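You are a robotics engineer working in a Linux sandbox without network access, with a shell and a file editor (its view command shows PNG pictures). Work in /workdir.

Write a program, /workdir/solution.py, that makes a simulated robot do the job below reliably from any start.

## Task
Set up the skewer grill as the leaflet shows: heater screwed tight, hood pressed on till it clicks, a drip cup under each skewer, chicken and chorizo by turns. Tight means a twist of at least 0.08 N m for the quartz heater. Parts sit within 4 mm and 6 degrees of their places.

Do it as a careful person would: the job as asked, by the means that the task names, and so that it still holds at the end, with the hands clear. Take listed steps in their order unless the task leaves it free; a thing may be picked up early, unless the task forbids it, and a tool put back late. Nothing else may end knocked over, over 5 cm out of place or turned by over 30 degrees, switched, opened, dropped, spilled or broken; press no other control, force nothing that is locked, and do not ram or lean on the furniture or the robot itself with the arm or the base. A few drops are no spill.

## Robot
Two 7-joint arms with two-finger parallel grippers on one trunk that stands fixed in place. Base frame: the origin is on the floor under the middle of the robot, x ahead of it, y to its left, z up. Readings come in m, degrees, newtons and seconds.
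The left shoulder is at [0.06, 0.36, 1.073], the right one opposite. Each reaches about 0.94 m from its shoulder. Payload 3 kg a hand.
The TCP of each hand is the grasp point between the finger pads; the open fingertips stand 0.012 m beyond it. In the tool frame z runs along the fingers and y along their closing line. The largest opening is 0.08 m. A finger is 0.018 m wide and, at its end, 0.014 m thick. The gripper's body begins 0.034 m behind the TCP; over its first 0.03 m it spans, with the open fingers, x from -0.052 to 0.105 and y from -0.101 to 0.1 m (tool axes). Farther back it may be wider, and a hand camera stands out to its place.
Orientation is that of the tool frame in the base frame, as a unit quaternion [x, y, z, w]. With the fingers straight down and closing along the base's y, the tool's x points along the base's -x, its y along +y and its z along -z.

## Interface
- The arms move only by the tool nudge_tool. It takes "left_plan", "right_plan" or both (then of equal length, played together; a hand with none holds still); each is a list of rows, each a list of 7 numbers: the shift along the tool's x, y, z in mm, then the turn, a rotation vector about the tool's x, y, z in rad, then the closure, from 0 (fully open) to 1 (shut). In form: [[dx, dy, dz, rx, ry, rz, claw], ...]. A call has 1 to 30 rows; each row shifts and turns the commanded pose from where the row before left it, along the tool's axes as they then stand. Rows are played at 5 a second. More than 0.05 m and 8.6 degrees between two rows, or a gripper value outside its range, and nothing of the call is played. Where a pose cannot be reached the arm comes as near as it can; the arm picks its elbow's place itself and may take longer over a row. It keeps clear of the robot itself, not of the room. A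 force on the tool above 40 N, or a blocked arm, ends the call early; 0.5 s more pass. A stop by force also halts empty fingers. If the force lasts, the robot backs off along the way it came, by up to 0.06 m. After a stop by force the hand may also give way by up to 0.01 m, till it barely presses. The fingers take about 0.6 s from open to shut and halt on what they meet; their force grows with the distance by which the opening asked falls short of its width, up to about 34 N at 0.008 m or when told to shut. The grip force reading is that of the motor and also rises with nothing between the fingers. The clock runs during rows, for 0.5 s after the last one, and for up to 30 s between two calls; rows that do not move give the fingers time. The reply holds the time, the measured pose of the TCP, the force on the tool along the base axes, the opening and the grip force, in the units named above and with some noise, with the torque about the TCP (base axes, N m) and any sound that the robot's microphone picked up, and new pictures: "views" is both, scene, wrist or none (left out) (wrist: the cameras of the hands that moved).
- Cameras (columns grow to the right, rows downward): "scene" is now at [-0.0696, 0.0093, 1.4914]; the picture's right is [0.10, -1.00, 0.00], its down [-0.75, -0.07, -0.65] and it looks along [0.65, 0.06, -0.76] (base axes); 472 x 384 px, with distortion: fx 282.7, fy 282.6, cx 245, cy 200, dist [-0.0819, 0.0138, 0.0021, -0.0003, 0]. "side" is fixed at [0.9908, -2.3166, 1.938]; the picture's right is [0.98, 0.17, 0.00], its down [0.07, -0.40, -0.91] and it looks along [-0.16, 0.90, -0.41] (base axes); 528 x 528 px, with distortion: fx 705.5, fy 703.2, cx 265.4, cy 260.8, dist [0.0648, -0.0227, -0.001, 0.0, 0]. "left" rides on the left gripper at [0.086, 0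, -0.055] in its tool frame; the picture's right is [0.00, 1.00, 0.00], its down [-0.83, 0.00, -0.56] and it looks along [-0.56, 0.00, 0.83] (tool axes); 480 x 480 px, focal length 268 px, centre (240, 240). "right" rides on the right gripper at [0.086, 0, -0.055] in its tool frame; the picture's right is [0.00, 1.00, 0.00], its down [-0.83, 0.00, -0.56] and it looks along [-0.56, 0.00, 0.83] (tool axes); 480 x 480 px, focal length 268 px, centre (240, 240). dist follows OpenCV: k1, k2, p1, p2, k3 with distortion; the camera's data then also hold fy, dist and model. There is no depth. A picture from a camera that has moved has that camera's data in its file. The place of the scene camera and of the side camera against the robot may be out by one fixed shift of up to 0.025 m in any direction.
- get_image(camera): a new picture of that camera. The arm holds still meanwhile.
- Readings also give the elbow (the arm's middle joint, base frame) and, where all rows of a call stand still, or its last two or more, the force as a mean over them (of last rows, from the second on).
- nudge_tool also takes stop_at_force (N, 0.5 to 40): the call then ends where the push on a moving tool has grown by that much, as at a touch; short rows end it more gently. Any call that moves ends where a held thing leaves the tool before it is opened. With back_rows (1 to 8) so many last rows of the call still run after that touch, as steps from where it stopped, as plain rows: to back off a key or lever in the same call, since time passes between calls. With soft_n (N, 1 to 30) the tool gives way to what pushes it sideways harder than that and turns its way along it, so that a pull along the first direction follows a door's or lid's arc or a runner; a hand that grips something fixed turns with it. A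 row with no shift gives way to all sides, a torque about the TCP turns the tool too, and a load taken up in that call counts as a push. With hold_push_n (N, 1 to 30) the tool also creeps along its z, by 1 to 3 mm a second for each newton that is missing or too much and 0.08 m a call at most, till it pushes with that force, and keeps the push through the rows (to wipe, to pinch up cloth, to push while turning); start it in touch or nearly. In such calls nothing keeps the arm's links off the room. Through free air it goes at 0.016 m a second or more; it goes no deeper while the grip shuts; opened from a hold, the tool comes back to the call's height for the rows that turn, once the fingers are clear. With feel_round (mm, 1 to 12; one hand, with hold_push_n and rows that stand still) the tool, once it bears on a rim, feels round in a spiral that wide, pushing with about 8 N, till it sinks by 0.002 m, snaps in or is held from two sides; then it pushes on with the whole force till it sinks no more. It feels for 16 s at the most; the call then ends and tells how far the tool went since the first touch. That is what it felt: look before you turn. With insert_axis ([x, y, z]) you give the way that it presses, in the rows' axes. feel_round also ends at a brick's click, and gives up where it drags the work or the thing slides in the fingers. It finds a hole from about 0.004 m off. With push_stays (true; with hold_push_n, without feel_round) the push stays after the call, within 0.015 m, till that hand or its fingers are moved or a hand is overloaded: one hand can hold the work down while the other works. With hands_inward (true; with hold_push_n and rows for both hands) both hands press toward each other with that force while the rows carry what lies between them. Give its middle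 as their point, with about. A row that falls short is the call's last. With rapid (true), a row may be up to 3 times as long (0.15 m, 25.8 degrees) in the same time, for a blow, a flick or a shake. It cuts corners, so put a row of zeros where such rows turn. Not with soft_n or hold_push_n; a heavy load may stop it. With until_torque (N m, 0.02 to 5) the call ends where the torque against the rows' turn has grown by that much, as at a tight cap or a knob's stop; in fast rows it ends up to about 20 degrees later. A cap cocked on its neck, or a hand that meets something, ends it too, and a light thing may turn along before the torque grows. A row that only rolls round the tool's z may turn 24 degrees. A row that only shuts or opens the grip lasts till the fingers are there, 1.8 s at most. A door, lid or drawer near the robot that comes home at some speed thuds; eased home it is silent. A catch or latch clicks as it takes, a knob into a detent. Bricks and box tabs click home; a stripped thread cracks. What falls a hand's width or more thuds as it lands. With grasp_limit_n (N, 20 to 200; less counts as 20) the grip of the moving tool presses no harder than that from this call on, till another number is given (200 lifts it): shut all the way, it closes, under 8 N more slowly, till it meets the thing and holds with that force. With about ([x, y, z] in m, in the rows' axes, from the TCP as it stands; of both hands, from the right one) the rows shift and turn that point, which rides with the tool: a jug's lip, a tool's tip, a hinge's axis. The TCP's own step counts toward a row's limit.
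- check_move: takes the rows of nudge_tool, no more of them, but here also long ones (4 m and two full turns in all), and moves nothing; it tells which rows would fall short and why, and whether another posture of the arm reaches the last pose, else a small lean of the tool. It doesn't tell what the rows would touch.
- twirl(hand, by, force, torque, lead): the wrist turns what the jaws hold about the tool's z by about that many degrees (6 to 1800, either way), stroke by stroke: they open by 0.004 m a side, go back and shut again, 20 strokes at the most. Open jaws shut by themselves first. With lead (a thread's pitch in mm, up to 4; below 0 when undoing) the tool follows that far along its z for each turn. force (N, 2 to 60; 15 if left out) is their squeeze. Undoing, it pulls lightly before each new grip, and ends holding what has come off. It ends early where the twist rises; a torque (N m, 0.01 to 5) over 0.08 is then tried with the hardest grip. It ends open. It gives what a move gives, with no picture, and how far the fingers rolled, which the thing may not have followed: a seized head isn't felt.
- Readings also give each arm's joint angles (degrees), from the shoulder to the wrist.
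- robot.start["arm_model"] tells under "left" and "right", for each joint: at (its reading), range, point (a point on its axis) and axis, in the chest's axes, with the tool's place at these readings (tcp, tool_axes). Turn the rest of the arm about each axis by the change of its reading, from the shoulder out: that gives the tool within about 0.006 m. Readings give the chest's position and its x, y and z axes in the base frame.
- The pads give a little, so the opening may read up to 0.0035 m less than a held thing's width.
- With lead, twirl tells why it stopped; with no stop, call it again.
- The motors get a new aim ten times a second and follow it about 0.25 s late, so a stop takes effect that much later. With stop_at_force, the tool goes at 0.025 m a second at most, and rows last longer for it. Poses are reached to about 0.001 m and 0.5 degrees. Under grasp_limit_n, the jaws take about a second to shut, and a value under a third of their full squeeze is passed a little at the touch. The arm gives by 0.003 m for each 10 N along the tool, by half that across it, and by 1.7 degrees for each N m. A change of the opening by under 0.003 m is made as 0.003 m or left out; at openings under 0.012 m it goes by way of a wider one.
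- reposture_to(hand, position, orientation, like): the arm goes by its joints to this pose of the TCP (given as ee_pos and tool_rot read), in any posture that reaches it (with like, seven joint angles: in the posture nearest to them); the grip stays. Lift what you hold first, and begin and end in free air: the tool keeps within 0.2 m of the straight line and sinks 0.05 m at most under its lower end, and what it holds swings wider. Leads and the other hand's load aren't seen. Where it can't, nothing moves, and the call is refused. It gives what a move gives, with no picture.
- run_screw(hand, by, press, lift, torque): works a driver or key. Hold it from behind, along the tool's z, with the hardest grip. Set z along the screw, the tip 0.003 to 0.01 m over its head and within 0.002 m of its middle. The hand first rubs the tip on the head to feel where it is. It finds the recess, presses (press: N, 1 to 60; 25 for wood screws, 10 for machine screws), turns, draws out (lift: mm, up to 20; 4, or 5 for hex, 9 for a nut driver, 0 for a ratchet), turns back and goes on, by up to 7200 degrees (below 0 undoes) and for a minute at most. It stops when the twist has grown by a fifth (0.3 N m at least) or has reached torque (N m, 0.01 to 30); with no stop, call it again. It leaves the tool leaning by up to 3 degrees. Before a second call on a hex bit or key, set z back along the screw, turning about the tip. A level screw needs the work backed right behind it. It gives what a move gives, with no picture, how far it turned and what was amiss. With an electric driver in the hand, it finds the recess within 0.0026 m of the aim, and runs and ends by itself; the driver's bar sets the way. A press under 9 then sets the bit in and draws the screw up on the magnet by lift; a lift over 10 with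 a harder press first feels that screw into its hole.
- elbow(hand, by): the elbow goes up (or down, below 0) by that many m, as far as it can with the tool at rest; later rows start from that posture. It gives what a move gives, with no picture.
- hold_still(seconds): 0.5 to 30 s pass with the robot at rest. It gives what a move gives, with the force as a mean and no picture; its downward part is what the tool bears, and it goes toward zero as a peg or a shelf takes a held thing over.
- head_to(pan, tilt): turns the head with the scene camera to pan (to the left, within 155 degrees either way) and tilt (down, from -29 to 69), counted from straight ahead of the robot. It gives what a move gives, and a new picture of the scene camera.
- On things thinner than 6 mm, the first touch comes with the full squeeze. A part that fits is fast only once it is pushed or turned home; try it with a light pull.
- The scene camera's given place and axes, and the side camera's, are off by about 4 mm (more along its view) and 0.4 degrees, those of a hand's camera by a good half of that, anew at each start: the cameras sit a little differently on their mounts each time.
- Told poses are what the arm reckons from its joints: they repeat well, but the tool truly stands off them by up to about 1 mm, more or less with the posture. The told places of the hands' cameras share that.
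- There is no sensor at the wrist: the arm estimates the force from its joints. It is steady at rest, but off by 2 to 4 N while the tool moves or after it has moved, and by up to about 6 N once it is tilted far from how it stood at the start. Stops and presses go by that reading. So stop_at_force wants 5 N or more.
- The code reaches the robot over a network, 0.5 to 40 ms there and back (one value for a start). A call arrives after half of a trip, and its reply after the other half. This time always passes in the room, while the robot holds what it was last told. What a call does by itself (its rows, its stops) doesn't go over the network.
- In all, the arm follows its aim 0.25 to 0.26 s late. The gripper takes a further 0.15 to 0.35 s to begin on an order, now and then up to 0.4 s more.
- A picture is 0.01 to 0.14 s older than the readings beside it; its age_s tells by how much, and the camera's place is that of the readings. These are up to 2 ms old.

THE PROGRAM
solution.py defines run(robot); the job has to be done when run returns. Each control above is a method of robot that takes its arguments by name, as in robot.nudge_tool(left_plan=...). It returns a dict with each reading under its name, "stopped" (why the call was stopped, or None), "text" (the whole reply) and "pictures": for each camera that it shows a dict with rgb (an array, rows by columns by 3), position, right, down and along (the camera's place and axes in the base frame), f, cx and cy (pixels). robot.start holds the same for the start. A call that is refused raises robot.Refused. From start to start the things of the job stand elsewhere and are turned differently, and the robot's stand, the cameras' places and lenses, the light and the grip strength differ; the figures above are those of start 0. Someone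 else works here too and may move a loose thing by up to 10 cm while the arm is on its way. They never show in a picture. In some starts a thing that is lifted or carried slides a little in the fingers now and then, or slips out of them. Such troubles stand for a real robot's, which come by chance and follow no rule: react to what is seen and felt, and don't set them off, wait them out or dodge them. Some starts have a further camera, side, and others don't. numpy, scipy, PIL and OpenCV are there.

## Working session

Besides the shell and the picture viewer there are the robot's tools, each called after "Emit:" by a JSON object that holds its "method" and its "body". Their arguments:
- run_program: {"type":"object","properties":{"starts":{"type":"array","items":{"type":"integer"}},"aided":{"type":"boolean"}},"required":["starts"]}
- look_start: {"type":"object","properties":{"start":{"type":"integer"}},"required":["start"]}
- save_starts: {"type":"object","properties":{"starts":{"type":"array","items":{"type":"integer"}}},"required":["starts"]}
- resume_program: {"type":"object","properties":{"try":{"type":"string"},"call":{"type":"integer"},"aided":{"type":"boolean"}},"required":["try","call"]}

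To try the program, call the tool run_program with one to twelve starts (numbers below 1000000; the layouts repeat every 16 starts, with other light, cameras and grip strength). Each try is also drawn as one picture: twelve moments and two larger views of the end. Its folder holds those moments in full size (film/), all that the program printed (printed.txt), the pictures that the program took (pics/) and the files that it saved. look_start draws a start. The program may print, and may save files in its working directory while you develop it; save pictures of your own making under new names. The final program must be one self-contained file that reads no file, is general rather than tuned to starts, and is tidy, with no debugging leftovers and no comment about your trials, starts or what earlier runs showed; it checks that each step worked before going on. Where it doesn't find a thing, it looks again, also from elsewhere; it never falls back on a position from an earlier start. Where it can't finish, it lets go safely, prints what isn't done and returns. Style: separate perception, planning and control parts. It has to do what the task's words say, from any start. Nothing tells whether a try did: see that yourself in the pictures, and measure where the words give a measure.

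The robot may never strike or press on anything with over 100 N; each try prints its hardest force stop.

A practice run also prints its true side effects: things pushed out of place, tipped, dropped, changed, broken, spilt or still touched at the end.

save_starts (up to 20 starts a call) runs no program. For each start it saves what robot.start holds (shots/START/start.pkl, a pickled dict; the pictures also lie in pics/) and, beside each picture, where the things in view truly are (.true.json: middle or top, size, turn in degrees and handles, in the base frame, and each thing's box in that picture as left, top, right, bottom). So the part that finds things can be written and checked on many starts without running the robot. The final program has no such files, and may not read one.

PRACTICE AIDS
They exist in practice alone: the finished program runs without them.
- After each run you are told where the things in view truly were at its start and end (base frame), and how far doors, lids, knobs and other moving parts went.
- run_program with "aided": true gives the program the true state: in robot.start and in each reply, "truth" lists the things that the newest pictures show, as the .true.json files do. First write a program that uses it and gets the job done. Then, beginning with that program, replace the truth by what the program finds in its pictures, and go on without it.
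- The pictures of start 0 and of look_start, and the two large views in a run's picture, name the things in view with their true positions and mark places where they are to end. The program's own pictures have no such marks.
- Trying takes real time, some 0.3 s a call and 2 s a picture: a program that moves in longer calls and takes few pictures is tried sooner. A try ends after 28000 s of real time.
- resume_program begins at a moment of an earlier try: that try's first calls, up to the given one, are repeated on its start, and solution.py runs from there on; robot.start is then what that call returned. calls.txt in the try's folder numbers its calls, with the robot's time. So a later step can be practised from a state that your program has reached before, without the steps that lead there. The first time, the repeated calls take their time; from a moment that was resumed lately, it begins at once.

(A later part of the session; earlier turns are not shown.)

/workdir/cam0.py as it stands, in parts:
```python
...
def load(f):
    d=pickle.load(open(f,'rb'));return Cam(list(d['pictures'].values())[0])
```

Emit:
{"method": "run_program", "body": {"starts": [1,3,4,5,6,9,10,11,12,13,14,15], "aided": true}}

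```text
start 1: the program ran to its end; ended at 884 s after 422 calls; force stops 0; side effects: none; picture: runs/010_start1/film.png
truly, at the start (base frame, m): red grill base middle [0.672, -0.056, 0.779], turned -100.0 degrees; slotted heater guard middle [0.893, 0.204, 0.81], turned -93.0 degrees; drip cup middle [0.654, 0.142, 0.748], turned -58.0 degrees; chicken skewer middle [0.755, -0.251, 0.84], turned 148.0 degrees; drip cup middle [0.682, 0.229, 0.748], turned -90.0 degrees; chorizo skewer middle [0.824, -0.251, 0.84], turned -59.0 degrees; drip cup middle [0.632, 0.328, 0.748], turned -93.0 degrees; chicken skewer middle [0.754, -0.322, 0.84], turned 27.0 degrees; drip cup middle [0.742, 0.128, 0.748], turned -67.0 degrees; chorizo skewer middle [0.826, -0.319, 0.84], turned -163.0 degrees; drip cup middle [0.752, 0.226, 0.748], turned -84.0 degrees; chicken skewer middle [0.755, -0.39, 0.84], turned -23.0 degrees; drip cup middle [0.817, 0.352, 0.748], turned -125.0 degrees; chorizo skewer middle [0.823, -0.389, 0.84], turned -103.0 degrees; quartz heater middle [0.907, 0.072, 0.804], turned -73.0 degrees; guard hood middle [0.911, 0.341, 0.76], turned -109.0 degrees
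truly, at the end (base frame, m): red grill base middle [0.672, -0.056, 0.779], turned -100.0 degrees; slotted heater guard middle [0.672, -0.056, 0.854], turned -117.0 degrees; drip cup middle [0.73, -0.104, 0.792], turned 115.0 degrees; chicken skewer middle [0.659, -0.129, 0.874], turned 163.0 degrees; drip cup middle [0.659, -0.131, 0.792], turned -67.0 degrees; chorizo skewer middle [0.597, -0.082, 0.874], turned -42.0 degrees; drip cup middle [0.601, -0.081, 0.792], turned -77.0 degrees; chicken skewer middle [0.611, -0.009, 0.874], turned 52.0 degrees; drip cup middle [0.614, -0.006, 0.792], turned -43.0 degrees; chorizo skewer middle [0.73, -0.102, 0.874], turned -131.0 degrees; drip cup middle [0.685, 0.019, 0.792], turned -170.0 degrees; chicken skewer middle [0.743, -0.028, 0.874], turned 17.0 degrees; drip cup middle [0.743, -0.03, 0.792], turned 128.0 degrees; chorizo skewer middle [0.682, 0.019, 0.874], turned -119.0 degrees; quartz heater middle [0.672, -0.056, 0.848], turned 116.0 degrees; guard hood middle [0.672, -0.056, 0.936], turned -141.0 degrees

start 3: the program ran to its end; ended at 867 s after 423 calls; force stops 0; side effects: none; picture: runs/010_start3/film.png
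truly, at the start (base frame, m): red grill base middle [0.699, -0.047, 0.779], turned -81.0 degrees; slotted heater guard middle [0.884, 0.209, 0.81], turned -82.0 degrees; drip cup middle [0.652, 0.132, 0.748], turned -105.0 degrees; chicken skewer middle [0.755, -0.251, 0.84], turned 148.0 degrees; drip cup middle [0.618, 0.234, 0.748], turned -95.0 degrees; chorizo skewer middle [0.824, -0.251, 0.84], turned -59.0 degrees; drip cup middle [0.676, 0.35, 0.748], turned -110.0 degrees; chicken skewer middle [0.754, -0.322, 0.84], turned 27.0 degrees; drip cup middle [0.796, 0.142, 0.748], turned -94.0 degrees; chorizo skewer middle [0.826, -0.319, 0.84], turned -163.0 degrees; drip cup middle [0.701, 0.267, 0.748], turned -113.0 degrees; chicken skewer middle [0.755, -0.39, 0.84], turned -23.0 degrees; drip cup middle [0.794, 0.246, 0.748], turned -63.0 degrees; chorizo skewer middle [0.823, -0.389, 0.84], turned -103.0 degrees; quartz heater middle [0.861, 0.123, 0.804], turned -95.0 degrees; guard hood middle [0.902, 0.347, 0.76], turned -82.0 degrees
truly, at the end (base frame, m): red grill base middle [0.699, -0.047, 0.779], turned -81.0 degrees; slotted heater guard middle [0.699, -0.047, 0.854], turned -107.0 degrees; drip cup middle [0.71, -0.122, 0.792], turned 15.0 degrees; chicken skewer middle [0.713, -0.122, 0.874], turned 163.0 degrees; drip cup middle [0.77, -0.074, 0.792], turned -39.0 degrees; chorizo skewer middle [0.639, -0.097, 0.874], turned -42.0 degrees; drip cup middle [0.687, 0.028, 0.792], turned -173.0 degrees; chicken skewer middle [0.625, -0.021, 0.874], turned 50.0 degrees; drip cup middle [0.628, -0.019, 0.792], turned -62.0 degrees; chorizo skewer middle [0.773, -0.073, 0.874], turned -163.0 degrees; drip cup middle [0.64, -0.095, 0.792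], turned -74.0 degrees; chicken skewer middle [0.759, 0.002, 0.874], turned -15.0 degrees; drip cup middle [0.758, 0.001, 0.792], turned -142.0 degrees; chorizo skewer middle [0.684, 0.029, 0.874], turned -104.0 degrees; quartz heater middle [0.699, -0.047, 0.848], turned 47.0 degrees; guard hood middle [0.699, -0.047, 0.936], turned -113.0 degrees

start 4: the program ran to its end; ended at 908 s after 435 calls; force stops 0; side effects: none; picture: runs/010_start4/film.png
truly, at the start (base frame, m): red grill base middle [0.701, -0.031, 0.779], turned -93.0 degrees; slotted heater guard middle [0.956, 0.233, 0.81], turned -108.0 degrees; drip cup middle [0.639, 0.15, 0.748], turned -93.0 degrees; chicken skewer middle [0.755, -0.251, 0.84], turned 148.0 degrees; drip cup middle [0.605, 0.234, 0.748], turned -80.0 degrees; chorizo skewer middle [0.824, -0.251, 0.84], turned -59.0 degrees; drip cup middle [0.711, 0.352, 0.748], turned -61.0 degrees; chicken skewer middle [0.754, -0.322, 0.84], turned 27.0 degrees; drip cup middle [0.733, 0.14, 0.748], turned -116.0 degrees; chorizo skewer middle [0.826, -0.319, 0.84], turned -163.0 degrees; drip cup middle [0.749, 0.228, 0.748], turned -82.0 degrees; chicken skewer middle [0.755, -0.39, 0.84], turned -23.0 degrees; drip cup middle [0.838, 0.226, 0.748], turned -82.0 degrees; chorizo skewer middle [0.823, -0.389, 0.84], turned -103.0 degrees; quartz heater middle [0.877, 0.111, 0.804], turned -127.0 degrees; guard hood middle [0.91, 0.321, 0.76], turned -122.0 degrees
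truly, at the end (base frame, m): red grill base middle [0.701, -0.031, 0.779], turned -93.0 degrees; slotted heater guard middle [0.702, -0.03, 0.854], turned -132.0 degrees; drip cup middle [0.698, -0.106, 0.792], turned 8.0 degrees; chicken skewer middle [0.699, -0.105, 0.874], turned 163.0 degrees; drip cup middle [0.765, -0.072, 0.792], turned -41.0 degrees; chorizo skewer middle [0.63, -0.065, 0.874], turned -43.0 degrees; drip cup middle [0.769, 0.003, 0.792], turned -157.0 degrees; chicken skewer middle [0.635, 0.009, 0.874], turned 50.0 degrees; drip cup middle [0.637, 0.011, 0.792], turned -84.0 degrees; chorizo skewer middle [0.765, -0.069, 0.874], turned -123.0 degrees; drip cup middle [0.705, 0.046, 0.792], turned -155.0 degrees; chicken skewer middle [0.77, 0.004, 0.874], turned -31.0 degrees; drip cup middle [0.632, -0.066, 0.792], turned -48.0 degrees; chorizo skewer middle [0.702, 0.046, 0.874], turned -111.0 degrees; quartz heater middle [0.701, -0.031, 0.848], turned 39.0 degrees; guard hood middle [0.702, -0.03, 0.936], turned -154.0 degrees

start 5: the program ran to its end; ended at 1003 s after 480 calls; force stops 0; side effects: none; picture: runs/010_start5/film.png
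truly, at the start (base frame, m): red grill base middle [0.704, -0.052, 0.779], turned -75.0 degrees; slotted heater guard middle [0.896, 0.209, 0.81], turned -87.0 degrees; drip cup middle [0.688, 0.144, 0.748], turned -82.0 degrees; chicken skewer middle [0.755, -0.251, 0.84], turned 148.0 degrees; drip cup middle [0.717, 0.229, 0.748], turned -94.0 degrees; chorizo skewer middle [0.824, -0.251, 0.84], turned -59.0 degrees; drip cup middle [0.623, 0.294, 0.748], turned -85.0 degrees; chicken skewer middle [0.754, -0.322, 0.84], turned 27.0 degrees; drip cup middle [0.765, 0.144, 0.748], turned -90.0 degrees; chorizo skewer middle [0.826, -0.319, 0.84], turned -163.0 degrees; drip cup middle [0.816, 0.224, 0.748], turned -85.0 degrees; chicken skewer middle [0.755, -0.39, 0.84], turned -23.0 degrees; drip cup middle [0.741, 0.33, 0.748], turned -91.0 degrees; chorizo skewer middle [0.823, -0.389, 0.84], turned -103.0 degrees; quartz heater middle [0.878, 0.035, 0.804], turned -110.0 degrees; guard hood middle [0.893, 0.332, 0.76], turned -91.0 degrees
truly, at the end (base frame, m): red grill base middle [0.704, -0.052, 0.779], turned -75.0 degrees; slotted heater guard middle [0.705, -0.052, 0.854], turned -108.0 degrees; drip cup middle [0.777, -0.072, 0.792], turned 62.0 degrees; chicken skewer middle [0.72, -0.126, 0.874], turned 155.0 degrees; drip cup middle [0.722, -0.126, 0.792], turned 65.0 degrees; chorizo skewer middle [0.647, -0.107, 0.874], turned -42.0 degrees; drip cup middle [0.758, 0.001, 0.792], turned -154.0 degrees; chicken skewer middle [0.627, -0.033, 0.874], turned 50.0 degrees; drip cup middle [0.631, -0.033, 0.792], turned -40.0 degrees; chorizo skewer middle [0.78, -0.072, 0.874], turned -155.0 degrees; drip cup middle [0.65, -0.106, 0.792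], turned -25.0 degrees; chicken skewer middle [0.76, 0.001, 0.874], turned -15.0 degrees; drip cup middle [0.684, 0.02, 0.792], turned -142.0 degrees; chorizo skewer middle [0.681, 0.021, 0.874], turned -95.0 degrees; quartz heater middle [0.704, -0.052, 0.848], turned 64.0 degrees; guard hood middle [0.705, -0.052, 0.936], turned -123.0 degrees

start 6: the program ran to its end; ended at 829 s after 404 calls; force stops 0; side effects: none; picture: runs/010_start6/film.png
truly, at the start (base frame, m): red grill base middle [0.679, -0.041, 0.779], turned -85.0 degrees; slotted heater guard middle [0.952, 0.231, 0.81], turned -100.0 degrees; drip cup middle [0.713, 0.149, 0.748], turned -97.0 degrees; chicken skewer middle [0.755, -0.251, 0.84], turned 148.0 degrees; drip cup middle [0.604, 0.23, 0.748], turned -118.0 degrees; chorizo skewer middle [0.824, -0.251, 0.84], turned -59.0 degrees; drip cup middle [0.621, 0.338, 0.748], turned -104.0 degrees; chicken skewer middle [0.754, -0.322, 0.84], turned 27.0 degrees; drip cup middle [0.829, 0.134, 0.748], turned -85.0 degrees; chorizo skewer middle [0.826, -0.319, 0.84], turned -163.0 degrees; drip cup middle [0.79, 0.232, 0.748], turned -95.0 degrees; chicken skewer middle [0.755, -0.39, 0.84], turned -23.0 degrees; drip cup middle [0.702, 0.338, 0.748], turned -109.0 degrees; chorizo skewer middle [0.823, -0.389, 0.84], turned -103.0 degrees; quartz heater middle [0.861, 0.039, 0.804], turned -71.0 degrees; guard hood middle [0.877, 0.325, 0.76], turned -92.0 degrees
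truly, at the end (base frame, m): red grill base middle [0.679, -0.04, 0.779], turned -85.0 degrees; slotted heater guard middle [0.973, 0.285, 0.766], turned -29.0 degrees; drip cup middle [0.618, -0.084, 0.792], turned -6.0 degrees; chicken skewer middle [0.689, -0.116, 0.874], turned 163.0 degrees; drip cup middle [0.748, -0.072, 0.792], turned -62.0 degrees; chorizo skewer middle [0.615, -0.083, 0.874], turned -42.0 degrees; drip cup middle [0.687, -0.116, 0.792], turned -67.0 degrees; chicken skewer middle [0.608, -0.01, 0.874], turned 50.0 degrees; drip cup middle [0.61, -0.008, 0.792], turned -109.0 degrees; chorizo skewer middle [0.752, -0.071, 0.874], turned -171.0 degrees; drip cup middle [0.741, 0.003, 0.792], turned 177.0 degrees; chicken skewer middle [0.743, 0.006, 0.874], turned -23.0 degrees; drip cup middle [0.672, 0.035, 0.792], turned 171.0 degrees; chorizo skewer middle [0.669, 0.034, 0.874], turned -104.0 degrees; quartz heater middle [0.679, -0.04, 0.848], turned 102.0 degrees; guard hood middle [0.679, -0.04, 0.924], turned -124.0 degrees

start 9: the program ran to its end; ended at 843 s after 415 calls; force stops 0; side effects: none; picture: runs/010_start9/film.png
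truly, at the start (base frame, m): red grill base middle [0.691, -0.059, 0.779], turned -74.0 degrees; slotted heater guard middle [0.898, 0.212, 0.81], turned -79.0 degrees; drip cup middle [0.643, 0.167, 0.748], turned -94.0 degrees; chicken skewer middle [0.755, -0.251, 0.84], turned 148.0 degrees; drip cup middle [0.629, 0.245, 0.748], turned -103.0 degrees; chorizo skewer middle [0.824, -0.251, 0.84], turned -59.0 degrees; drip cup middle [0.694, 0.341, 0.748], turned -62.0 degrees; chicken skewer middle [0.754, -0.322, 0.84], turned 27.0 degrees; drip cup middle [0.803, 0.129, 0.748], turned -95.0 degrees; chorizo skewer middle [0.826, -0.319, 0.84], turned -163.0 degrees; drip cup middle [0.766, 0.215, 0.748], turned -86.0 degrees; chicken skewer middle [0.755, -0.39, 0.84], turned -23.0 degrees; drip cup middle [0.785, 0.315, 0.748], turned -90.0 degrees; chorizo skewer middle [0.823, -0.389, 0.84], turned -103.0 degrees; quartz heater middle [0.879, 0.058, 0.804], turned -83.0 degrees; guard hood middle [0.873, 0.358, 0.76], turned -73.0 degrees
truly, at the end (base frame, m): red grill base middle [0.691, -0.059, 0.779], turned -74.0 degrees; slotted heater guard middle [0.692, -0.059, 0.854], turned -103.0 degrees; drip cup middle [0.765, -0.076, 0.792], turned -30.0 degrees; chicken skewer middle [0.712, -0.133, 0.874], turned 155.0 degrees; drip cup middle [0.712, -0.132, 0.792], turned -62.0 degrees; chorizo skewer middle [0.641, -0.114, 0.874], turned -43.0 degrees; drip cup middle [0.744, -0.003, 0.792], turned 178.0 degrees; chicken skewer middle [0.617, -0.041, 0.874], turned 51.0 degrees; drip cup middle [0.616, -0.041, 0.792], turned -52.0 degrees; chorizo skewer middle [0.764, -0.077, 0.874], turned -155.0 degrees; drip cup middle [0.638, -0.113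, 0.792], turned -45.0 degrees; chicken skewer middle [0.743, -0.006, 0.874], turned -16.0 degrees; drip cup middle [0.67, 0.014, 0.792], turned -146.0 degrees; chorizo skewer middle [0.671, 0.015, 0.874], turned -95.0 degrees; quartz heater middle [0.691, -0.059, 0.848], turned 91.0 degrees; guard hood middle [0.692, -0.059, 0.936], turned -105.0 degrees

start 10: the program ran to its end; ended at 851 s after 415 calls; force stops 0; side effects: none; picture: runs/010_start10/film.png
truly, at the start (base frame, m): red grill base middle [0.717, -0.047, 0.779], turned -88.0 degrees; slotted heater guard middle [0.92, 0.238, 0.81], turned -78.0 degrees; drip cup middle [0.646, 0.148, 0.748], turned -89.0 degrees; chicken skewer middle [0.755, -0.25, 0.84], turned 148.0 degrees; drip cup middle [0.718, 0.199, 0.748], turned -99.0 degrees; chorizo skewer middle [0.824, -0.251, 0.84], turned -59.0 degrees; drip cup middle [0.599, 0.343, 0.748], turned -124.0 degrees; chicken skewer middle [0.754, -0.321, 0.84], turned 27.0 degrees; drip cup middle [0.83, 0.139, 0.748], turned -115.0 degrees; chorizo skewer middle [0.826, -0.319, 0.84], turned -163.0 degrees; drip cup middle [0.72, 0.12, 0.748], turned -87.0 degrees; chicken skewer middle [0.755, -0.39, 0.84], turned -23.0 degrees; drip cup middle [0.836, 0.239, 0.748], turned -125.0 degrees; chorizo skewer middle [0.823, -0.389, 0.84], turned -103.0 degrees; quartz heater middle [0.908, 0.152, 0.804], turned -119.0 degrees; guard hood middle [0.881, 0.329, 0.76], turned -122.0 degrees
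truly, at the end (base frame, m): red grill base middle [0.717, -0.047, 0.779], turned -88.0 degrees; slotted heater guard middle [0.718, -0.046, 0.854], turned -103.0 degrees; drip cup middle [0.784, -0.084, 0.792], turned 38.0 degrees; chicken skewer middle [0.72, -0.124, 0.874], turned 154.0 degrees; drip cup middle [0.72, -0.122, 0.792], turned -66.0 degrees; chorizo skewer middle [0.654, -0.088, 0.874], turned -42.0 degrees; drip cup middle [0.714, 0.028, 0.792], turned 156.0 degrees; chicken skewer middle [0.647, -0.012, 0.874], turned 50.0 degrees; drip cup middle [0.649, -0.011, 0.792], turned -91.0 degrees; chorizo skewer middle [0.787, -0.083, 0.874], turned -171.0 degrees; drip cup middle [0.653, -0.088, 0.792], turned -7.0 degrees; chicken skewer middle [0.783, -0.004, 0.874], turned -23.0 degrees; drip cup middle [0.782, -0.007, 0.792], turned 148.0 degrees; chorizo skewer middle [0.713, 0.025, 0.874], turned -56.0 degrees; quartz heater middle [0.717, -0.047, 0.848], turned 14.0 degrees; guard hood middle [0.718, -0.046, 0.936], turned -153.0 degrees

start 11: the program ran to its end; ended at 886 s after 426 calls; force stops 0; side effects: none; picture: runs/010_start11/film.png
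truly, at the start (base frame, m): red grill base middle [0.678, -0.068, 0.779], turned -80.0 degrees; slotted heater guard middle [0.945, 0.217, 0.81], turned -52.0 degrees; drip cup middle [0.717, 0.141, 0.748], turned -116.0 degrees; chicken skewer middle [0.755, -0.251, 0.84], turned 148.0 degrees; drip cup middle [0.63, 0.253, 0.748], turned -108.0 degrees; chorizo skewer middle [0.824, -0.251, 0.84], turned -59.0 degrees; drip cup middle [0.691, 0.346, 0.748], turned -90.0 degrees; chicken skewer middle [0.754, -0.322, 0.84], turned 27.0 degrees; drip cup middle [0.842, 0.143, 0.748], turned -95.0 degrees; chorizo skewer middle [0.826, -0.319, 0.84], turned -163.0 degrees; drip cup middle [0.744, 0.226, 0.748], turned -88.0 degrees; chicken skewer middle [0.755, -0.39, 0.84], turned -23.0 degrees; drip cup middle [0.851, 0.256, 0.748], turned -103.0 degrees; chorizo skewer middle [0.823, -0.389, 0.84], turned -103.0 degrees; quartz heater middle [0.876, 0.078, 0.804], turned -94.0 degrees; guard hood middle [0.762, 0.384, 0.76], turned -94.0 degrees
truly, at the end (base frame, m): red grill base middle [0.678, -0.068, 0.779], turned -80.0 degrees; slotted heater guard middle [0.679, -0.068, 0.854], turned -76.0 degrees; drip cup middle [0.692, -0.142, 0.792], turned -8.0 degrees; chicken skewer middle [0.692, -0.143, 0.874], turned 155.0 degrees; drip cup middle [0.748, -0.094, 0.792], turned -20.0 degrees; chorizo skewer middle [0.618, -0.119, 0.874], turned -43.0 degrees; drip cup middle [0.664, 0.007, 0.792], turned -154.0 degrees; chicken skewer middle [0.606, -0.042, 0.874], turned 50.0 degrees; drip cup middle [0.606, -0.042, 0.792], turned -102.0 degrees; chorizo skewer middle [0.752, -0.094, 0.874], turned -157.0 degrees; drip cup middle [0.62, -0.117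, 0.792], turned -55.0 degrees; chicken skewer middle [0.734, -0.022, 0.874], turned -14.0 degrees; drip cup middle [0.736, -0.019, 0.792], turned 177.0 degrees; chorizo skewer middle [0.661, 0.007, 0.874], turned -103.0 degrees; quartz heater middle [0.678, -0.068, 0.848], turned 70.0 degrees; guard hood middle [0.679, -0.068, 0.936], turned -126.0 degrees

start 12: the program ran to its end; ended at 883 s after 422 calls; force stops 0; side effects: none; picture: runs/010_start12/film.png
truly, at the start (base frame, m): red grill base middle [0.71, -0.066, 0.779], turned -80.0 degrees; slotted heater guard middle [0.968, 0.222, 0.81], turned -113.0 degrees; drip cup middle [0.621, 0.127, 0.748], turned -56.0 degrees; chicken skewer middle [0.755, -0.251, 0.84], turned 148.0 degrees; drip cup middle [0.641, 0.225, 0.748], turned -68.0 degrees; chorizo skewer middle [0.824, -0.251, 0.84], turned -59.0 degrees; drip cup middle [0.651, 0.341, 0.748], turned -115.0 degrees; chicken skewer middle [0.754, -0.322, 0.84], turned 27.0 degrees; drip cup middle [0.724, 0.138, 0.748], turned -96.0 degrees; chorizo skewer middle [0.826, -0.319, 0.84], turned -163.0 degrees; drip cup middle [0.746, 0.228, 0.748], turned -82.0 degrees; chicken skewer middle [0.755, -0.39, 0.84], turned -23.0 degrees; drip cup middle [0.878, 0.237, 0.748], turned -64.0 degrees; chorizo skewer middle [0.823, -0.389, 0.84], turned -103.0 degrees; quartz heater middle [0.879, 0.157, 0.804], turned -100.0 degrees; guard hood middle [0.778, 0.385, 0.76], turned -114.0 degrees
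truly, at the end (base frame, m): red grill base middle [0.71, -0.066, 0.779], turned -80.0 degrees; slotted heater guard middle [0.711, -0.066, 0.854], turned -137.0 degrees; drip cup middle [0.782, -0.092, 0.792], turned 145.0 degrees; chicken skewer middle [0.767, -0.02, 0.874], turned 171.0 degrees; drip cup middle [0.723, -0.141, 0.792], turned -36.0 degrees; chorizo skewer middle [0.65, -0.114, 0.874], turned -42.0 degrees; drip cup middle [0.768, -0.018, 0.792], turned 157.0 degrees; chicken skewer middle [0.636, -0.041, 0.874], turned 76.0 degrees; drip cup middle [0.638, -0.04, 0.792], turned -80.0 degrees; chorizo skewer middle [0.784, -0.093, 0.874], turned -163.0 degrees; drip cup middle [0.697, 0.01, 0.792], turned -135.0 degrees; chicken skewer middle [0.726, -0.141, 0.874], turned -8.0 degrees; drip cup middle [0.651, -0.116, 0.792], turned -32.0 degrees; chorizo skewer middle [0.694, 0.009, 0.874], turned -104.0 degrees; quartz heater middle [0.71, -0.066, 0.848], turned 70.0 degrees; guard hood middle [0.711, -0.066, 0.936], turned -146.0 degrees

start 13: the program ran to its end; ended at 843 s after 404 calls; force stops 0; side effects: none; picture: runs/010_start13/film.png
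truly, at the start (base frame, m): red grill base middle [0.685, -0.077, 0.779], turned -81.0 degrees; slotted heater guard middle [0.917, 0.222, 0.81], turned -56.0 degrees; drip cup middle [0.706, 0.104, 0.748], turned -100.0 degrees; chicken skewer middle [0.755, -0.251, 0.84], turned 148.0 degrees; drip cup middle [0.64, 0.203, 0.748], turned -59.0 degrees; chorizo skewer middle [0.824, -0.251, 0.84], turned -59.0 degrees; drip cup middle [0.636, 0.315, 0.748], turned -66.0 degrees; chicken skewer middle [0.754, -0.322, 0.84], turned 27.0 degrees; drip cup middle [0.799, 0.137, 0.748], turned -97.0 degrees; chorizo skewer middle [0.826, -0.319, 0.84], turned -163.0 degrees; drip cup middle [0.829, 0.221, 0.748], turned -65.0 degrees; chicken skewer middle [0.755, -0.39, 0.84], turned -23.0 degrees; drip cup middle [0.72, 0.26, 0.748], turned -86.0 degrees; chorizo skewer middle [0.823, -0.389, 0.84], turned -103.0 degrees; quartz heater middle [0.863, 0.126, 0.804], turned -71.0 degrees; guard hood middle [0.778, 0.399, 0.76], turned -100.0 degrees
truly, at the end (base frame, m): red grill base middle [0.685, -0.077, 0.779], turned -81.0 degrees; slotted heater guard middle [0.685, -0.077, 0.854], turned -80.0 degrees; drip cup middle [0.697, -0.151, 0.792], turned 37.0 degrees; chicken skewer middle [0.7, -0.153, 0.874], turned 155.0 degrees; drip cup middle [0.757, -0.104, 0.792], turned 29.0 degrees; chorizo skewer middle [0.623, -0.125, 0.874], turned -42.0 degrees; drip cup middle [0.674, -0.002, 0.792], turned -122.0 degrees; chicken skewer middle [0.611, -0.052, 0.874], turned 50.0 degrees; drip cup middle [0.626, -0.125, 0.792], turned -58.0 degrees; chorizo skewer middle [0.759, -0.102, 0.874], turned -164.0 degrees; drip cup middle [0.613, -0.05, 0.792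], turned -81.0 degrees; chicken skewer middle [0.744, -0.03, 0.874], turned -15.0 degrees; drip cup middle [0.744, -0.03, 0.792], turned -165.0 degrees; chorizo skewer middle [0.674, 0.0, 0.874], turned -103.0 degrees; quartz heater middle [0.685, -0.077, 0.848], turned 86.0 degrees; guard hood middle [0.685, -0.077, 0.936], turned -132.0 degrees

start 14: the program ran to its end; ended at 908 s after 438 calls; force stops 0; side effects: none; picture: runs/010_start14/film.png
truly, at the start (base frame, m): red grill base middle [0.697, -0.065, 0.779], turned -74.0 degrees; slotted heater guard middle [0.887, 0.212, 0.81], turned -89.0 degrees; drip cup middle [0.692, 0.124, 0.748], turned -90.0 degrees; chicken skewer middle [0.755, -0.251, 0.84], turned 148.0 degrees; drip cup middle [0.651, 0.227, 0.748], turned -83.0 degrees; chorizo skewer middle [0.824, -0.251, 0.84], turned -59.0 degrees; drip cup middle [0.666, 0.335, 0.748], turned -74.0 degrees; chicken skewer middle [0.754, -0.322, 0.84], turned 27.0 degrees; drip cup middle [0.779, 0.126, 0.748], turned -75.0 degrees; chorizo skewer middle [0.826, -0.319, 0.84], turned -163.0 degrees; drip cup middle [0.746, 0.232, 0.748], turned -81.0 degrees; chicken skewer middle [0.755, -0.39, 0.84], turned -23.0 degrees; drip cup middle [0.845, 0.343, 0.748], turned -73.0 degrees; chorizo skewer middle [0.823, -0.389, 0.84], turned -103.0 degrees; quartz heater middle [0.858, 0.119, 0.804], turned -61.0 degrees; guard hood middle [0.924, 0.331, 0.76], turned -80.0 degrees
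truly, at the end (base frame, m): red grill base middle [0.697, -0.066, 0.779], turned -74.0 degrees; slotted heater guard middle [0.697, -0.067, 0.854], turned -109.0 degrees; drip cup middle [0.718, -0.138, 0.792], turned 34.0 degrees; chicken skewer middle [0.719, -0.139, 0.874], turned 156.0 degrees; drip cup middle [0.771, -0.084, 0.792], turned -5.0 degrees; chorizo skewer middle [0.644, -0.121, 0.874], turned -43.0 degrees; drip cup middle [0.677, 0.007, 0.792], turned -136.0 degrees; chicken skewer middle [0.625, -0.048, 0.874], turned 50.0 degrees; drip cup middle [0.623, -0.047, 0.792], turned -36.0 degrees; chorizo skewer middle [0.774, -0.082, 0.874], turned -155.0 degrees; drip cup middle [0.644, -0.121, 0.792], turned -41.0 degrees; chicken skewer middle [0.747, -0.012, 0.874], turned -7.0 degrees; drip cup middle [0.75, -0.011, 0.792], turned 175.0 degrees; chorizo skewer middle [0.673, 0.006, 0.874], turned -96.0 degrees; quartz heater middle [0.697, -0.066, 0.848], turned 79.0 degrees; guard hood middle [0.965, 0.358, 0.759], turned -24.0 degrees

start 15: the program ran to its end; ended at 844 s after 417 calls; force stops 0; side effects: none; picture: runs/010_start15/film.png
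truly, at the start (base frame, m): red grill base middle [0.731, -0.068, 0.779], turned -72.0 degrees; slotted heater guard middle [0.945, 0.22, 0.81], turned -66.0 degrees; drip cup middle [0.705, 0.137, 0.748], turned -102.0 degrees; chicken skewer middle [0.755, -0.251, 0.84], turned 148.0 degrees; drip cup middle [0.602, 0.13, 0.748], turned -90.0 degrees; chorizo skewer middle [0.824, -0.251, 0.84], turned -59.0 degrees; drip cup middle [0.646, 0.223, 0.748], turned -106.0 degrees; chicken skewer middle [0.754, -0.322, 0.84], turned 27.0 degrees; drip cup middle [0.799, 0.122, 0.748], turned -82.0 degrees; chorizo skewer middle [0.826, -0.319, 0.84], turned -163.0 degrees; drip cup middle [0.809, 0.236, 0.748], turned -94.0 degrees; chicken skewer middle [0.755, -0.39, 0.84], turned -23.0 degrees; drip cup middle [0.685, 0.335, 0.748], turned -69.0 degrees; chorizo skewer middle [0.823, -0.389, 0.84], turned -103.0 degrees; quartz heater middle [0.87, 0.17, 0.804], turned -73.0 degrees; guard hood middle [0.884, 0.328, 0.76], turned -62.0 degrees
truly, at the end (base frame, m): red grill base middle [0.731, -0.068, 0.779], turned -72.0 degrees; slotted heater guard middle [0.732, -0.067, 0.854], turned -90.0 degrees; drip cup middle [0.68, -0.125, 0.792], turned -38.0 degrees; chicken skewer middle [0.755, -0.137, 0.874], turned 155.0 degrees; drip cup middle [0.806, -0.085, 0.792], turned -1.0 degrees; chorizo skewer middle [0.678, -0.126, 0.874], turned -29.0 degrees; drip cup middle [0.755, -0.14, 0.792], turned -89.0 degrees; chicken skewer middle [0.654, -0.053, 0.874], turned 42.0 degrees; drip cup middle [0.656, -0.052, 0.792], turned -42.0 degrees; chorizo skewer middle [0.808, -0.083, 0.874], turned -154.0 degrees; drip cup middle [0.782, -0.012, 0.792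], turned -166.0 degrees; chicken skewer middle [0.78, -0.009, 0.874], turned -6.0 degrees; drip cup middle [0.707, 0.005, 0.792], turned -126.0 degrees; chorizo skewer middle [0.704, 0.005, 0.874], turned -95.0 degrees; quartz heater middle [0.731, -0.068, 0.848], turned 92.0 degrees; guard hood middle [0.732, -0.067, 0.936], turned -93.0 degrees
```

```bash
cd /workdir; for s in 1 3 4 5 6 9 10 11 12 13 14 15; do echo == $s; grep -E -B0 "SETBACK|SLID|MOVED|NEW|SHORT|REGRIP|route time|NO PLAN|none upright" runs/010_start$s/printed.txt | cut -c1-420; done
```

```text
== 1
SETBACK the chicken left the fingers [ 0.7549 -0.3225  0.9515] 655.2 stopped in row 6 (right hand): the held thing left the tool; the commanded pose is now the measured one 
   NEW {'name': 'chicken skewer', 'centre': [0.752, -0.321, 0.84], 'size': [0.028, 0.027, 0.172], 'yaw': 27.0, 'tilt': 2, 'foot_top_z': [0.753, 0.927]} from [ 0.754 -0.322  0.754]
--
   inhand [ 0.2 -0.2 -0.3] 3 SLID
== 3
SETBACK a move was stopped: stopped in row 29 (left hand): the arm was blocked (forearm on something outside); the commanded pose is now the measured one [ 0.4699 -0.3595  1.0798] 472.6 None 
== 4
SETBACK the cup left the fingers [0.6714 0.0025 1.0146] 443.6 None 
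   NEW {'name': 'drip cup', 'centre': [0.637, 0.151, 0.748], 'size': [0.053, 0.05, 0.016], 'yaw': -96.0, 'tilt': 0, 'foot_top_z': [0.74, 0.756]} from [0.639 0.15  0.74 ]
--
   inhand [ 1.6 -0.5  3.2] 3 SLID
== 5
SETBACK MOVED late [0.7451 0.3377 0.7581] 423.4 None 
   NEW {'name': 'drip cup', 'centre': [0.817, 0.383, 0.748], 'size': [0.053, 0.05, 0.016], 'yaw': -80.0, 'tilt': 0, 'foot_top_z': [0.74, 0.756]} from [0.741 0.33  0.74 ]
--
   inhand [ 0.7 -0.5 -5.1] 1 SLID
--
SETBACK the cup left the fingers [ 0.6821 -0.0408  1.0145] 586.1 None 
   NEW {'name': 'drip cup', 'centre': [0.813, 0.227, 0.748], 'size': [0.053, 0.05, 0.016], 'yaw': -56.0, 'tilt': 0, 'foot_top_z': [0.74, 0.756]} from [0.816 0.224 0.74 ]
--
SETBACK the cup left the fingers [0.7657 0.144  0.8736] 683.0 stopped in row 5 (left hand): the held thing left the tool; the commanded pose is now the measured one 
   NEW {'name': 'drip cup', 'centre': [0.77, 0.145, 0.748], 'size': [0.053, 0.05, 0.016], 'yaw': -79.0, 'tilt': 0, 'foot_top_z': [0.74, 0.756]} from [0.765 0.144 0.74 ]
== 6
SETBACK the guard left the fingers [0.8668 0.1457 1.0841] 230.3 stopped in row 21 (left hand): the held thing left the tool; the commanded pose is now the measured one thud
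   NEW {'name': 'slotted heater guard', 'centre': [0.973, 0.285, 0.766], 'size': [0.056, 0.056, 0.14], 'yaw': -29.0, 'tilt': 92, 'foot_top_z': [0.73, 0.802]} from [0.952 0.231 0.74 ]
guard none upright
== 9
   inhand [-3.  -1.4 -0.8] 0 SLID
--
   inhand [-2.2 -3.6 -2.1] 1 SLID
--
   inhand [-2.3 -2.9 -1.7] 0 SLID
--
   inhand [-2.6 -0.3  0.2] 1 SLID
== 10
== 11
SETBACK the chorizo left the fingers [ 0.8267 -0.3188  0.9601] 766.8 stopped in row 7 (right hand): the held thing left the tool; the commanded pose is now the measured one 
   NEW {'name': 'chorizo skewer', 'centre': [0.828, -0.321, 0.84], 'size': [0.028, 0.027, 0.172], 'yaw': -158.0, 'tilt': 2, 'foot_top_z': [0.753, 0.927]} from [ 0.826 -0.319  0.754]
== 12
SETBACK the chicken left the fingers [ 0.7538 -0.3879  1.1154] 619.1 stopped in row 12 (right hand): the held thing left the tool; the commanded pose is now the measured one thud
   NEW {'name': 'chicken skewer', 'centre': [0.758, -0.387, 0.84], 'size': [0.028, 0.027, 0.172], 'yaw': -23.0, 'tilt': 2, 'foot_top_z': [0.753, 0.927]} from [ 0.755 -0.39   0.754]
== 13
== 14
   inhand [ -0.2  -1.4 -17.3] 1 SLID
--
SETBACK the hood left the fingers [0.9239 0.3308 0.9132] 274.7 stopped in row 6 (left hand): the held thing left the tool; the commanded pose is now the measured one 
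   NEW {'name': 'guard hood', 'centre': [0.965, 0.358, 0.759], 'size': [0.054, 0.054, 0.04], 'yaw': -24.0, 'tilt': 121, 'foot_top_z': [0.718, 0.8]} from [0.924 0.331 0.74 ]
hood none upright
--
  SHORT [0.6333 0.189  0.8747] [0.635  0.2092 0.8233] []
--
SETBACK MOVED late [0.6508 0.2264 0.7577] 326.9 None 
   NEW {'name': 'drip cup', 'centre': [0.603, 0.199, 0.748], 'size': [0.053, 0.05, 0.016], 'yaw': -77.0, 'tilt': 0, 'foot_top_z': [0.74, 0.756]} from [0.651 0.227 0.74 ]
== 15
  route time 4.364227771759033 [[ 0.6023  0.1303  0.8079  0.1393 -0.     -0.0437]
```

```bash
cd /workdir && grep -B14 -A10 "SETBACK" runs/010_start3/printed.txt | cut -c1-250; echo; grep -B12 -A6 "SHORT" runs/010_start14/printed.txt | cut -c1-250; python3 -c "
import pickle
s=pickle.load(open('shots/0/start.pkl','rb'))
import pprint; pprint.pprint(s['arm_model'],width=200); print(s.keys())"; grep -A6 "^guard" runs/01*/printed.txt | grep -E "put|^runs.*guard" | cut -c1-200
```

```text
   grasp [0.7018 0.2665 0.7572] [-34.1, 55.4, 39.9, 107.0, -81.6, 24.5, 53.9] [ 0.518  1.821 -0.033  0.105] [0.4, 0.1, -1.3]
   width 0.05 31.8
   inhand [0.2 0.2 0.1] 0 
   put [ 0.6412 -0.0943  0.8013] [12.8, 60.9, 40.1, 79.2, -66.4, 59.2, 107.7] [ 0.634 42.287 19.17  82.206] [-1.0, -2.0, -1.2]
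   hit True 0.2
   result [ 0.1 -0.2  0. ] 0
cup on spindle 5  1.7 left Grip(azimuth=304, tilt=25, short=np.float64(0.0)) 336 0.008 554.6
   grasp [0.7968 0.1418 0.7583] [-25.8, 79.7, 55.1, 77.7, -60.6, 35.3, -19.2] [  0.638  24.406 -16.935 -52.535] [-1.7, 4.5, -1.5]
   width 0.0498 31.9
   inhand [0.9 0.5 0.1] 1 
   put [ 0.6279 -0.0198  0.8094] [-8.8, 52.9, 44.1, 104.5, -83.9, 29.6, 64.9] [ 0.53   3.873  4.778 13.988] [-0.2, 0.3, -3.0]
   hit False -0.7
   result [-0.   0.8  0. ] 0
chicken on spindle 3  0.1 right Grip(azimuth=8, tilt=15, short=np.float64(0.0)) 16 0.0 472.6
SETBACK a move was stopped: stopped in row 29 (left hand): the arm was blocked (forearm on something outside); the commanded pose is now the measured one [ 0.4699 -0.3595  1.0798] 472.6 None 
chicken on spindle 3  0.1 right Grip(azimuth=8, tilt=15, short=np.float64(0.0)) 16 0.0 621.2
   grasp [ 0.7551 -0.3902  0.9107] [-131.1, -53.0, 117.4, 100.4, 65.9, 50.9, -47.7] [  0.558  29.837   2.675 -12.668] [0.1, -1.0, 0.7]
   width 0.0139 32.5
   inhand [0.1 0.3 0.4] 0 
   put [0.7589 0.001  0.9449] [-113.1, -63.8, 116.7, 73.6, 59.6, 60.1, -13.2] [ 0.651 44.996 -3.226 13.599] [-1.2, 0.7, 1.3]
   hit True 0.5
   result [0.9 1.2 0. ] 1
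chicken on spindle 5  0.0 right Grip(azimuth=8, tilt=15, short=np.float64(0.0)) 32 0.0 663.5
   grasp [ 0.7535 -0.3219  0.9108] [-123.9, -54.4, 115.8, 100.9, 66.7, 51.0, -42.2] [ 0.556 29.209  1.501 -6.245] [-1.5, -1.7, 1.0]
   width 0.0139 32.7

   width 0.0466 33.1
   inhand [ -0.2  -1.4 -17.3] 1 SLID
   put [ 0.6968 -0.0657  0.9295] [7.8, 41.4, 26.7, 96.5, -52.8, 14.9, 38.7] [0.575 6.967 0.909 2.579] [1.6, -0.1, -1.2]
   hit True 0.5
   result [ 0. -1.  0.] 0
hood  1.8 left Grip(azimuth=16, tilt=30, short=np.float64(0.0)) 328 0.0 253.7
   grasp [0.9244 0.3316 0.7757] [-4.0, 78.2, 13.3, 45.4, -36.7, 31.8, 38.7] [ 0.708 28.975  9.617 27.104] [2.1, -1.0, 0.1]
   width 0.0207 33.3
SETBACK the hood left the fingers [0.9239 0.3308 0.9132] 274.7 stopped in row 6 (left hand): the held thing left the tool; the commanded pose is now the measured one 
   NEW {'name': 'guard hood', 'centre': [0.965, 0.358, 0.759], 'size': [0.054, 0.054, 0.04], 'yaw': -24.0, 'tilt': 121, 'foot_top_z': [0.718, 0.8]} from [0.924 0.331 0.74 ]
hood none upright
cup on spindle 2  3.7 right Grip(azimuth=48, tilt=20, short=np.float64(0.0)) 120 0.016 299.9
  SHORT [0.6333 0.189  0.8747] [0.635  0.2092 0.8233] []
   grasp [0.6508 0.2264 0.7577] [-114.8, -79.5, 141.3, 53.1, 54.7, 40.8, -24.3] [ 0.695 31.547  1.06  -4.269] [0.6, -1.0, -1.0]
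SETBACK MOVED late [0.6508 0.2264 0.7577] 326.9 None 
   NEW {'name': 'drip cup', 'centre': [0.603, 0.199, 0.748], 'size': [0.053, 0.05, 0.016], 'yaw': -77.0, 'tilt': 0, 'foot_top_z': [0.74, 0.756]} from [0.651 0.227 0.74 ]
cup on spindle 2  3.2 right Grip(azimuth=48, tilt=10, short=np.float64(0.0)) 120 0.008 356.6
   grasp [0.6029 0.1997 0.7579] [-110.7, -70.3, 144.0, 66.9, 47.0, 46.4, -22.8] [ 0.67  38.016  0.461 -2.528] [-1.1, 0.0, -1.3]
   width 0.0517 32.9
{'left': {'at': [7.58, 7.81, 5.18, 115.5, -0.83, 56.71, 13.15],
          'axis': [[0.0, 0.0, -1.0], [0.132, 0.9913, 0.0], [-0.1347, 0.0179, -0.9907], [0.2202, 0.9754, -0.0123], [-0.814, 0.1907, 0.5487], [0.2279, 0.9737, -0.0002], [-0.0001, 0.0003, 1.0]],
          'point': [[0.06, 0.36, 0.0], [0.06, 0.36, 0.0], [0.1026, 0.3543, 0.3131], [0.1823, 0.3362, 0.3019], [0.5392, 0.2538, 0.1602], [0.5392, 0.2538, 0.1602], [0.6249, 0.2338, 0.0532]],
          'range': [[-164.0, 164.0], [-99.0, 99.0], [-164.0, 164.0], [6.0, 174.0], [-164.0, 164.0], [-33.0, 179.0], [-209.0, 119.0]],
          'slides': [False, False, False, False, False, False, False],
          'tcp': [0.6249, 0.2337, -0.0468],
          'tool_axes': [[-1.0, 0.0004, -0.0001], [0.0004, 1.0, -0.0003], [0.0001, -0.0003, -1.0]]},
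 'right': {'at': [-40.81, -18.91, 0.44, 145.97, 0.2, 52.93, -40.49],
           'axis': [[0.0, 0.0, 1.0], [0.6536, 0.7569, 0.0], [-0.2453, 0.2118, 0.946], [0.6481, 0.7616, -0.0025], [0.6068, -0.5183, -0.6026], [0.6497, 0.7602, 0.0003], [0.0003, 0.0001, -1.0]],
           'point': [[0.06, -0.36, 0.0], [0.06, -0.36, 0.0], [-0.0175, -0.2931, 0.2989], [0.042, -0.3436, 0.3257], [0.313, -0.5747, 0.1601], [0.313, -0.5747, 0.1601], [0.3799, -0.6319, 0.0531]],
           'range': [[-164.0, 164.0], [-99.0, 99.0], [-164.0, 164.0], [6.0, 174.0], [-164.0, 164.0], [-33.0, 179.0], [-209.0, 119.0]],
           'slides': [False, False, False, False, False, False, False],
           'tcp': [0.3799, -0.6319, -0.0469],
           'tool_axes': [[-1.0, 0.0004, -0.0003], [0.0004, 1.0, 0.0001], [0.0003, 0.0001, -1.0]]}}
dict_keys(['stopped', 'text', 'time_s', 'left_ee_pos', 'left_tool_rot', 'left_wrist_force', 'left_torque', 'left_gripper_width', 'left_grasp_force', 'left_joint angles', 'left_elbow', 'right_ee_pos', 'right_tool_rot', 'right_wrist_force', 'right_torque', 'right_gripper_width', 'right_grasp_force', 'right_joint angles', 'right_elbow', 'chest position', 'chest axes', 'head pan, tilt', 'pictures', 'arm_model'])
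runs/010_start1/printed.txt:guard  0.2 left Grip(azimuth=352, tilt=35, short=np.float64(0.0)) 328 0.0 116.5
runs/010_start1/printed.txt-   put [ 0.6733 -0.0571  0.9118] [18.9, 36.8, 12.9, 103.6, -42.0, 6.9, 35.3] [0.552 2.961 1.412 4.065] [-1.9, 0.8, 2.6]
runs/010_start10/printed.txt:guard  0.2 left Grip(azimuth=352, tilt=35, short=np.float64(0.0)) 328 0.0 119.0
runs/010_start10/printed.txt-   put [ 0.7181 -0.0467  0.9121] [-4.4, 50.3, 40.6, 92.2, -68.5, 21.5, 43.1] [ 0.584  6.68  -0.386 -0.91 ] [-2.4, -1.5, 1.6]
runs/010_start11/printed.txt:guard  1.1 left Grip(azimuth=352, tilt=50, short=np.float64(0.0)) 328 0.0 117.0
runs/010_start11/printed.txt-   put [ 0.678  -0.0688  0.9116] [48.8, 41.9, -21.2, 106.7, -25.7, -19.2, 35.8] [  0.546 -18.036   2.995   9.314] [-2.2, -2.1, -1.3]
runs/010_start12/printed.txt:guard  3.4 left Grip(azimuth=352, tilt=55, short=np.float64(0.0)) 328 0.0 113.7
runs/010_start12/printed.txt-   put [ 0.7099 -0.0667  0.9121] [44.6, 46.3, -17.6, 101.5, -17.9, -23.1, 27.2] [  0.569 -22.23    1.616   5.939] [1.8, 0.9, -2.8]
runs/010_start13/printed.txt:guard  0.2 left Grip(azimuth=352, tilt=35, short=np.float64(0.0)) 328 0.0 117.2
runs/010_start13/printed.txt-   put [ 0.6855 -0.0771  0.9114] [13.8, 41.5, 20.6, 96.9, -51.3, 12.5, 40.8] [0.574 5.707 2.226 5.646] [-0.2, 0.2, 0.6]
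runs/010_start14/printed.txt:guard  0.2 left Grip(azimuth=352, tilt=35, short=np.float64(0.0)) 328 0.0 118.1
runs/010_start14/printed.txt-   put [ 0.6968 -0.0657  0.9295] [7.8, 41.4, 26.7, 96.5, -52.8, 14.9, 38.7] [0.575 6.967 0.909 2.579] [1.6, -0.1, -1.2]
runs/010_start15/printed.txt:guard  1.1 left Grip(azimuth=352, tilt=45, short=np.float64(0.0)) 328 0.0 116.7
runs/010_start15/printed.txt-   put [ 0.7308 -0.0682  0.9118] [27.6, 45.1, 0.5, 93.2, -37.8, -4.4, 34.7] [ 0.592 -6.14   0.386  1.259] [1.3, 1.1, 1.8]
runs/010_start3/printed.txt:guard  0.2 left Grip(azimuth=352, tilt=35, short=np.float64(0.0)) 328 0.0 117.5
runs/010_start3/printed.txt-   put [ 0.6988 -0.0473  0.9125] [-3.7, 47.0, 38.9, 96.1, -70.1, 19.5, 47.2] [0.568 4.423 0.275 0.821] [0.4, 0.5, -0.8]
runs/010_start4/printed.txt:guard  1.7 left Grip(azimuth=352, tilt=50, short=np.float64(0.0)) 328 0.0 113.2
runs/010_start4/printed.txt-   put [ 0.7018 -0.0304  0.9133] [-1.7, 45.9, 32.2, 93.1, -116.2, 8.3, 92.9] [  0.544 -18.32   -0.114  -0.681] [-1.0, 0.1, 1.1]
runs/010_start5/printed.txt:guard  0.2 left Grip(azimuth=352, tilt=35, short=np.float64(0.0)) 328 0.0 119.4
runs/010_start5/printed.txt-   put [ 0.7037 -0.0521  0.9124] [-3.1, 48.1, 39.0, 94.5, -69.7, 20.1, 46.1] [0.574 5.148 0.502 0.827] [1.4, 2.2, 0.2]
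runs/010_start6/printed.txt:guard  1.4 left Grip(azimuth=352, tilt=50, short=np.float64(0.0)) 328 0.0 112.0
runs/010_start6/printed.txt-SETBACK the guard left the fingers [0.8668 0.1457 1.0841] 230.3 stopped in row 21 (left hand): the held thing left the tool; the commanded pose is now the measured one thud
runs/010_start6/printed.txt-   NEW {'name': 'slotted heater guard', 'centre': [0.973, 0.285, 0.766], 'size': [0.056, 0.056, 0.14], 'yaw': -29.0, 'tilt': 92, 'foot_top_z': [0.73, 0.802]} from [0.952 0.
runs/010_start6/printed.txt:guard none upright
runs/010_start6/printed.txt-   put [ 0.6795 -0.0399  0.9458] [-3.2, 41.2, 42.4, 95.8, -42.5, 37.3, 25.3] [ 0.585 29.498  0.079  0.348] [0.4, 0.1, -0.4]
runs/010_start9/printed.txt:guard  0.2 left Grip(azimuth=352, tilt=35, short=np.float64(0.0)) 328 0.0 114.5
runs/010_start9/printed.txt-   put [ 0.6921 -0.0586  0.9125] [9.5, 41.5, 23.5, 98.1, -52.6, 12.2, 39.6] [0.569 4.943 0.601 2.243] [-1.4, -1.0, 3.1]
```

View /workdir/runs/010_start3/film.png

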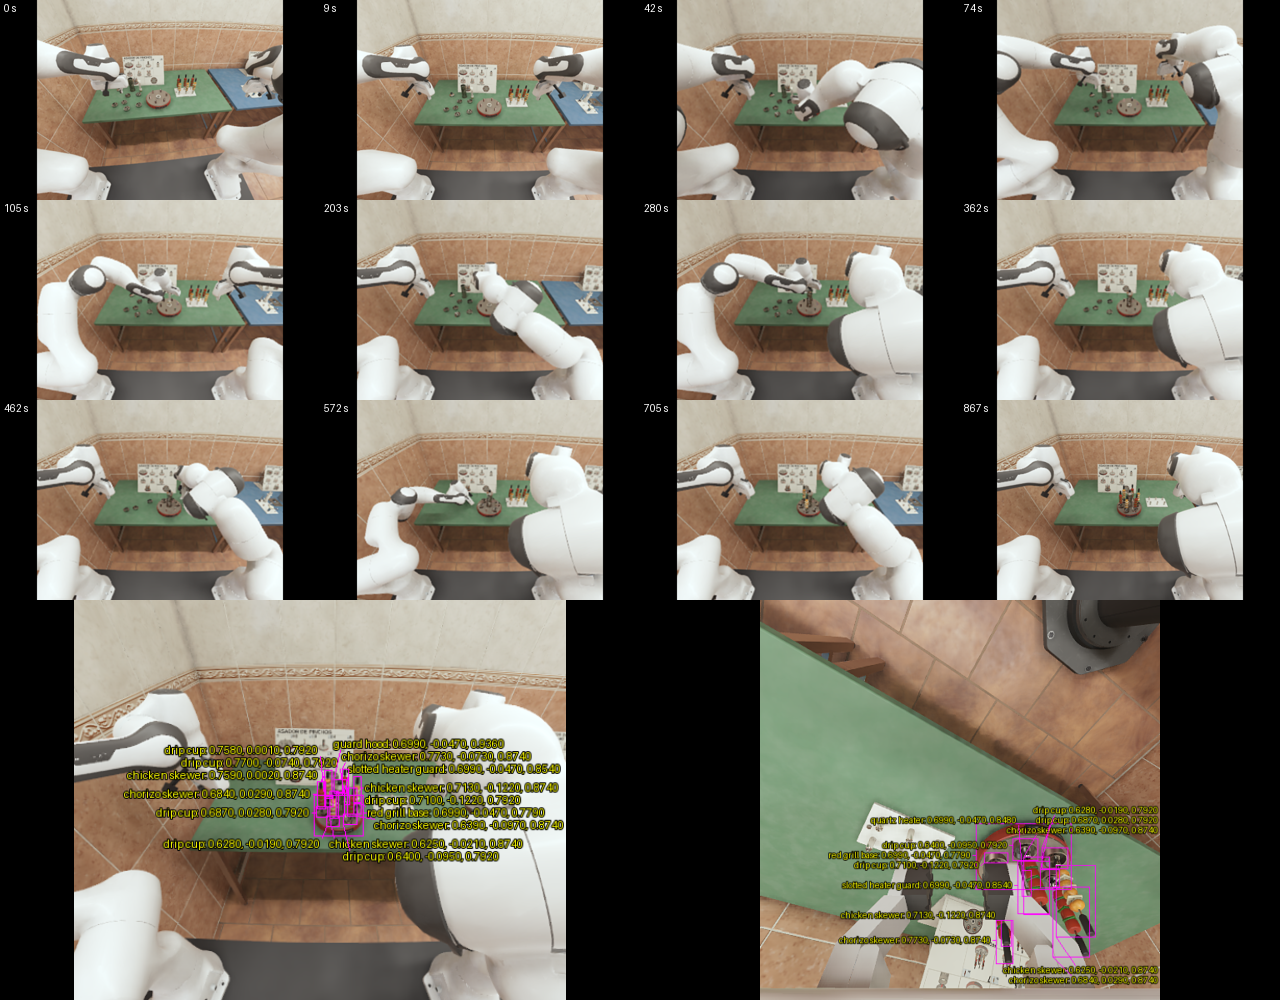

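```bash
cd /workdir && awk '$2>570 && $2<625' runs/010_start3/calls.txt | tr '\n' ';'; cp solution.py /tmp/stub_solution.py; cat > solution.py <<'E'
import pickle
def run(robot):
    s=robot.start
    print({k:v for k,v in s.items() if k not in('pictures','arm_model','text','truth')})
    for c in('scene','side'):
        try: robot.get_image(camera=c)
        except Exception as e: print(e)
    print(' '*3000)
E
```

```text
249 571.8 s nudge_tool;250 572.7 s nudge_tool;251 573.6 s nudge_tool;252 574.6 s nudge_tool;253 574.6 s get_image;254 576.5 s nudge_tool;255 578.4 s nudge_tool;256 584.6 s nudge_tool;257 585.5 s nudge_tool;258 586.4 s nudge_tool;259 587.4 s nudge_tool;260 587.4 s get_image;261 588.3 s nudge_tool;262 592.8 s nudge_tool;263 592.9 s get_image;264 594.2 s nudge_tool;265 595.9 s nudge_tool;266 595.9 s get_image;267 602.3 s nudge_tool;268 603.4 s nudge_tool;269 605.0 s nudge_tool;270 606.9 s nudge_tool;271 611.4 s nudge_tool;272 611.5 s get_image;273 614.2 s nudge_tool;274 614.2 s get_image;275 618.4 s nudge_tool;276 618.4 s get_image;277 621.2 s nudge_tool;278 621.2 s get_image;
```

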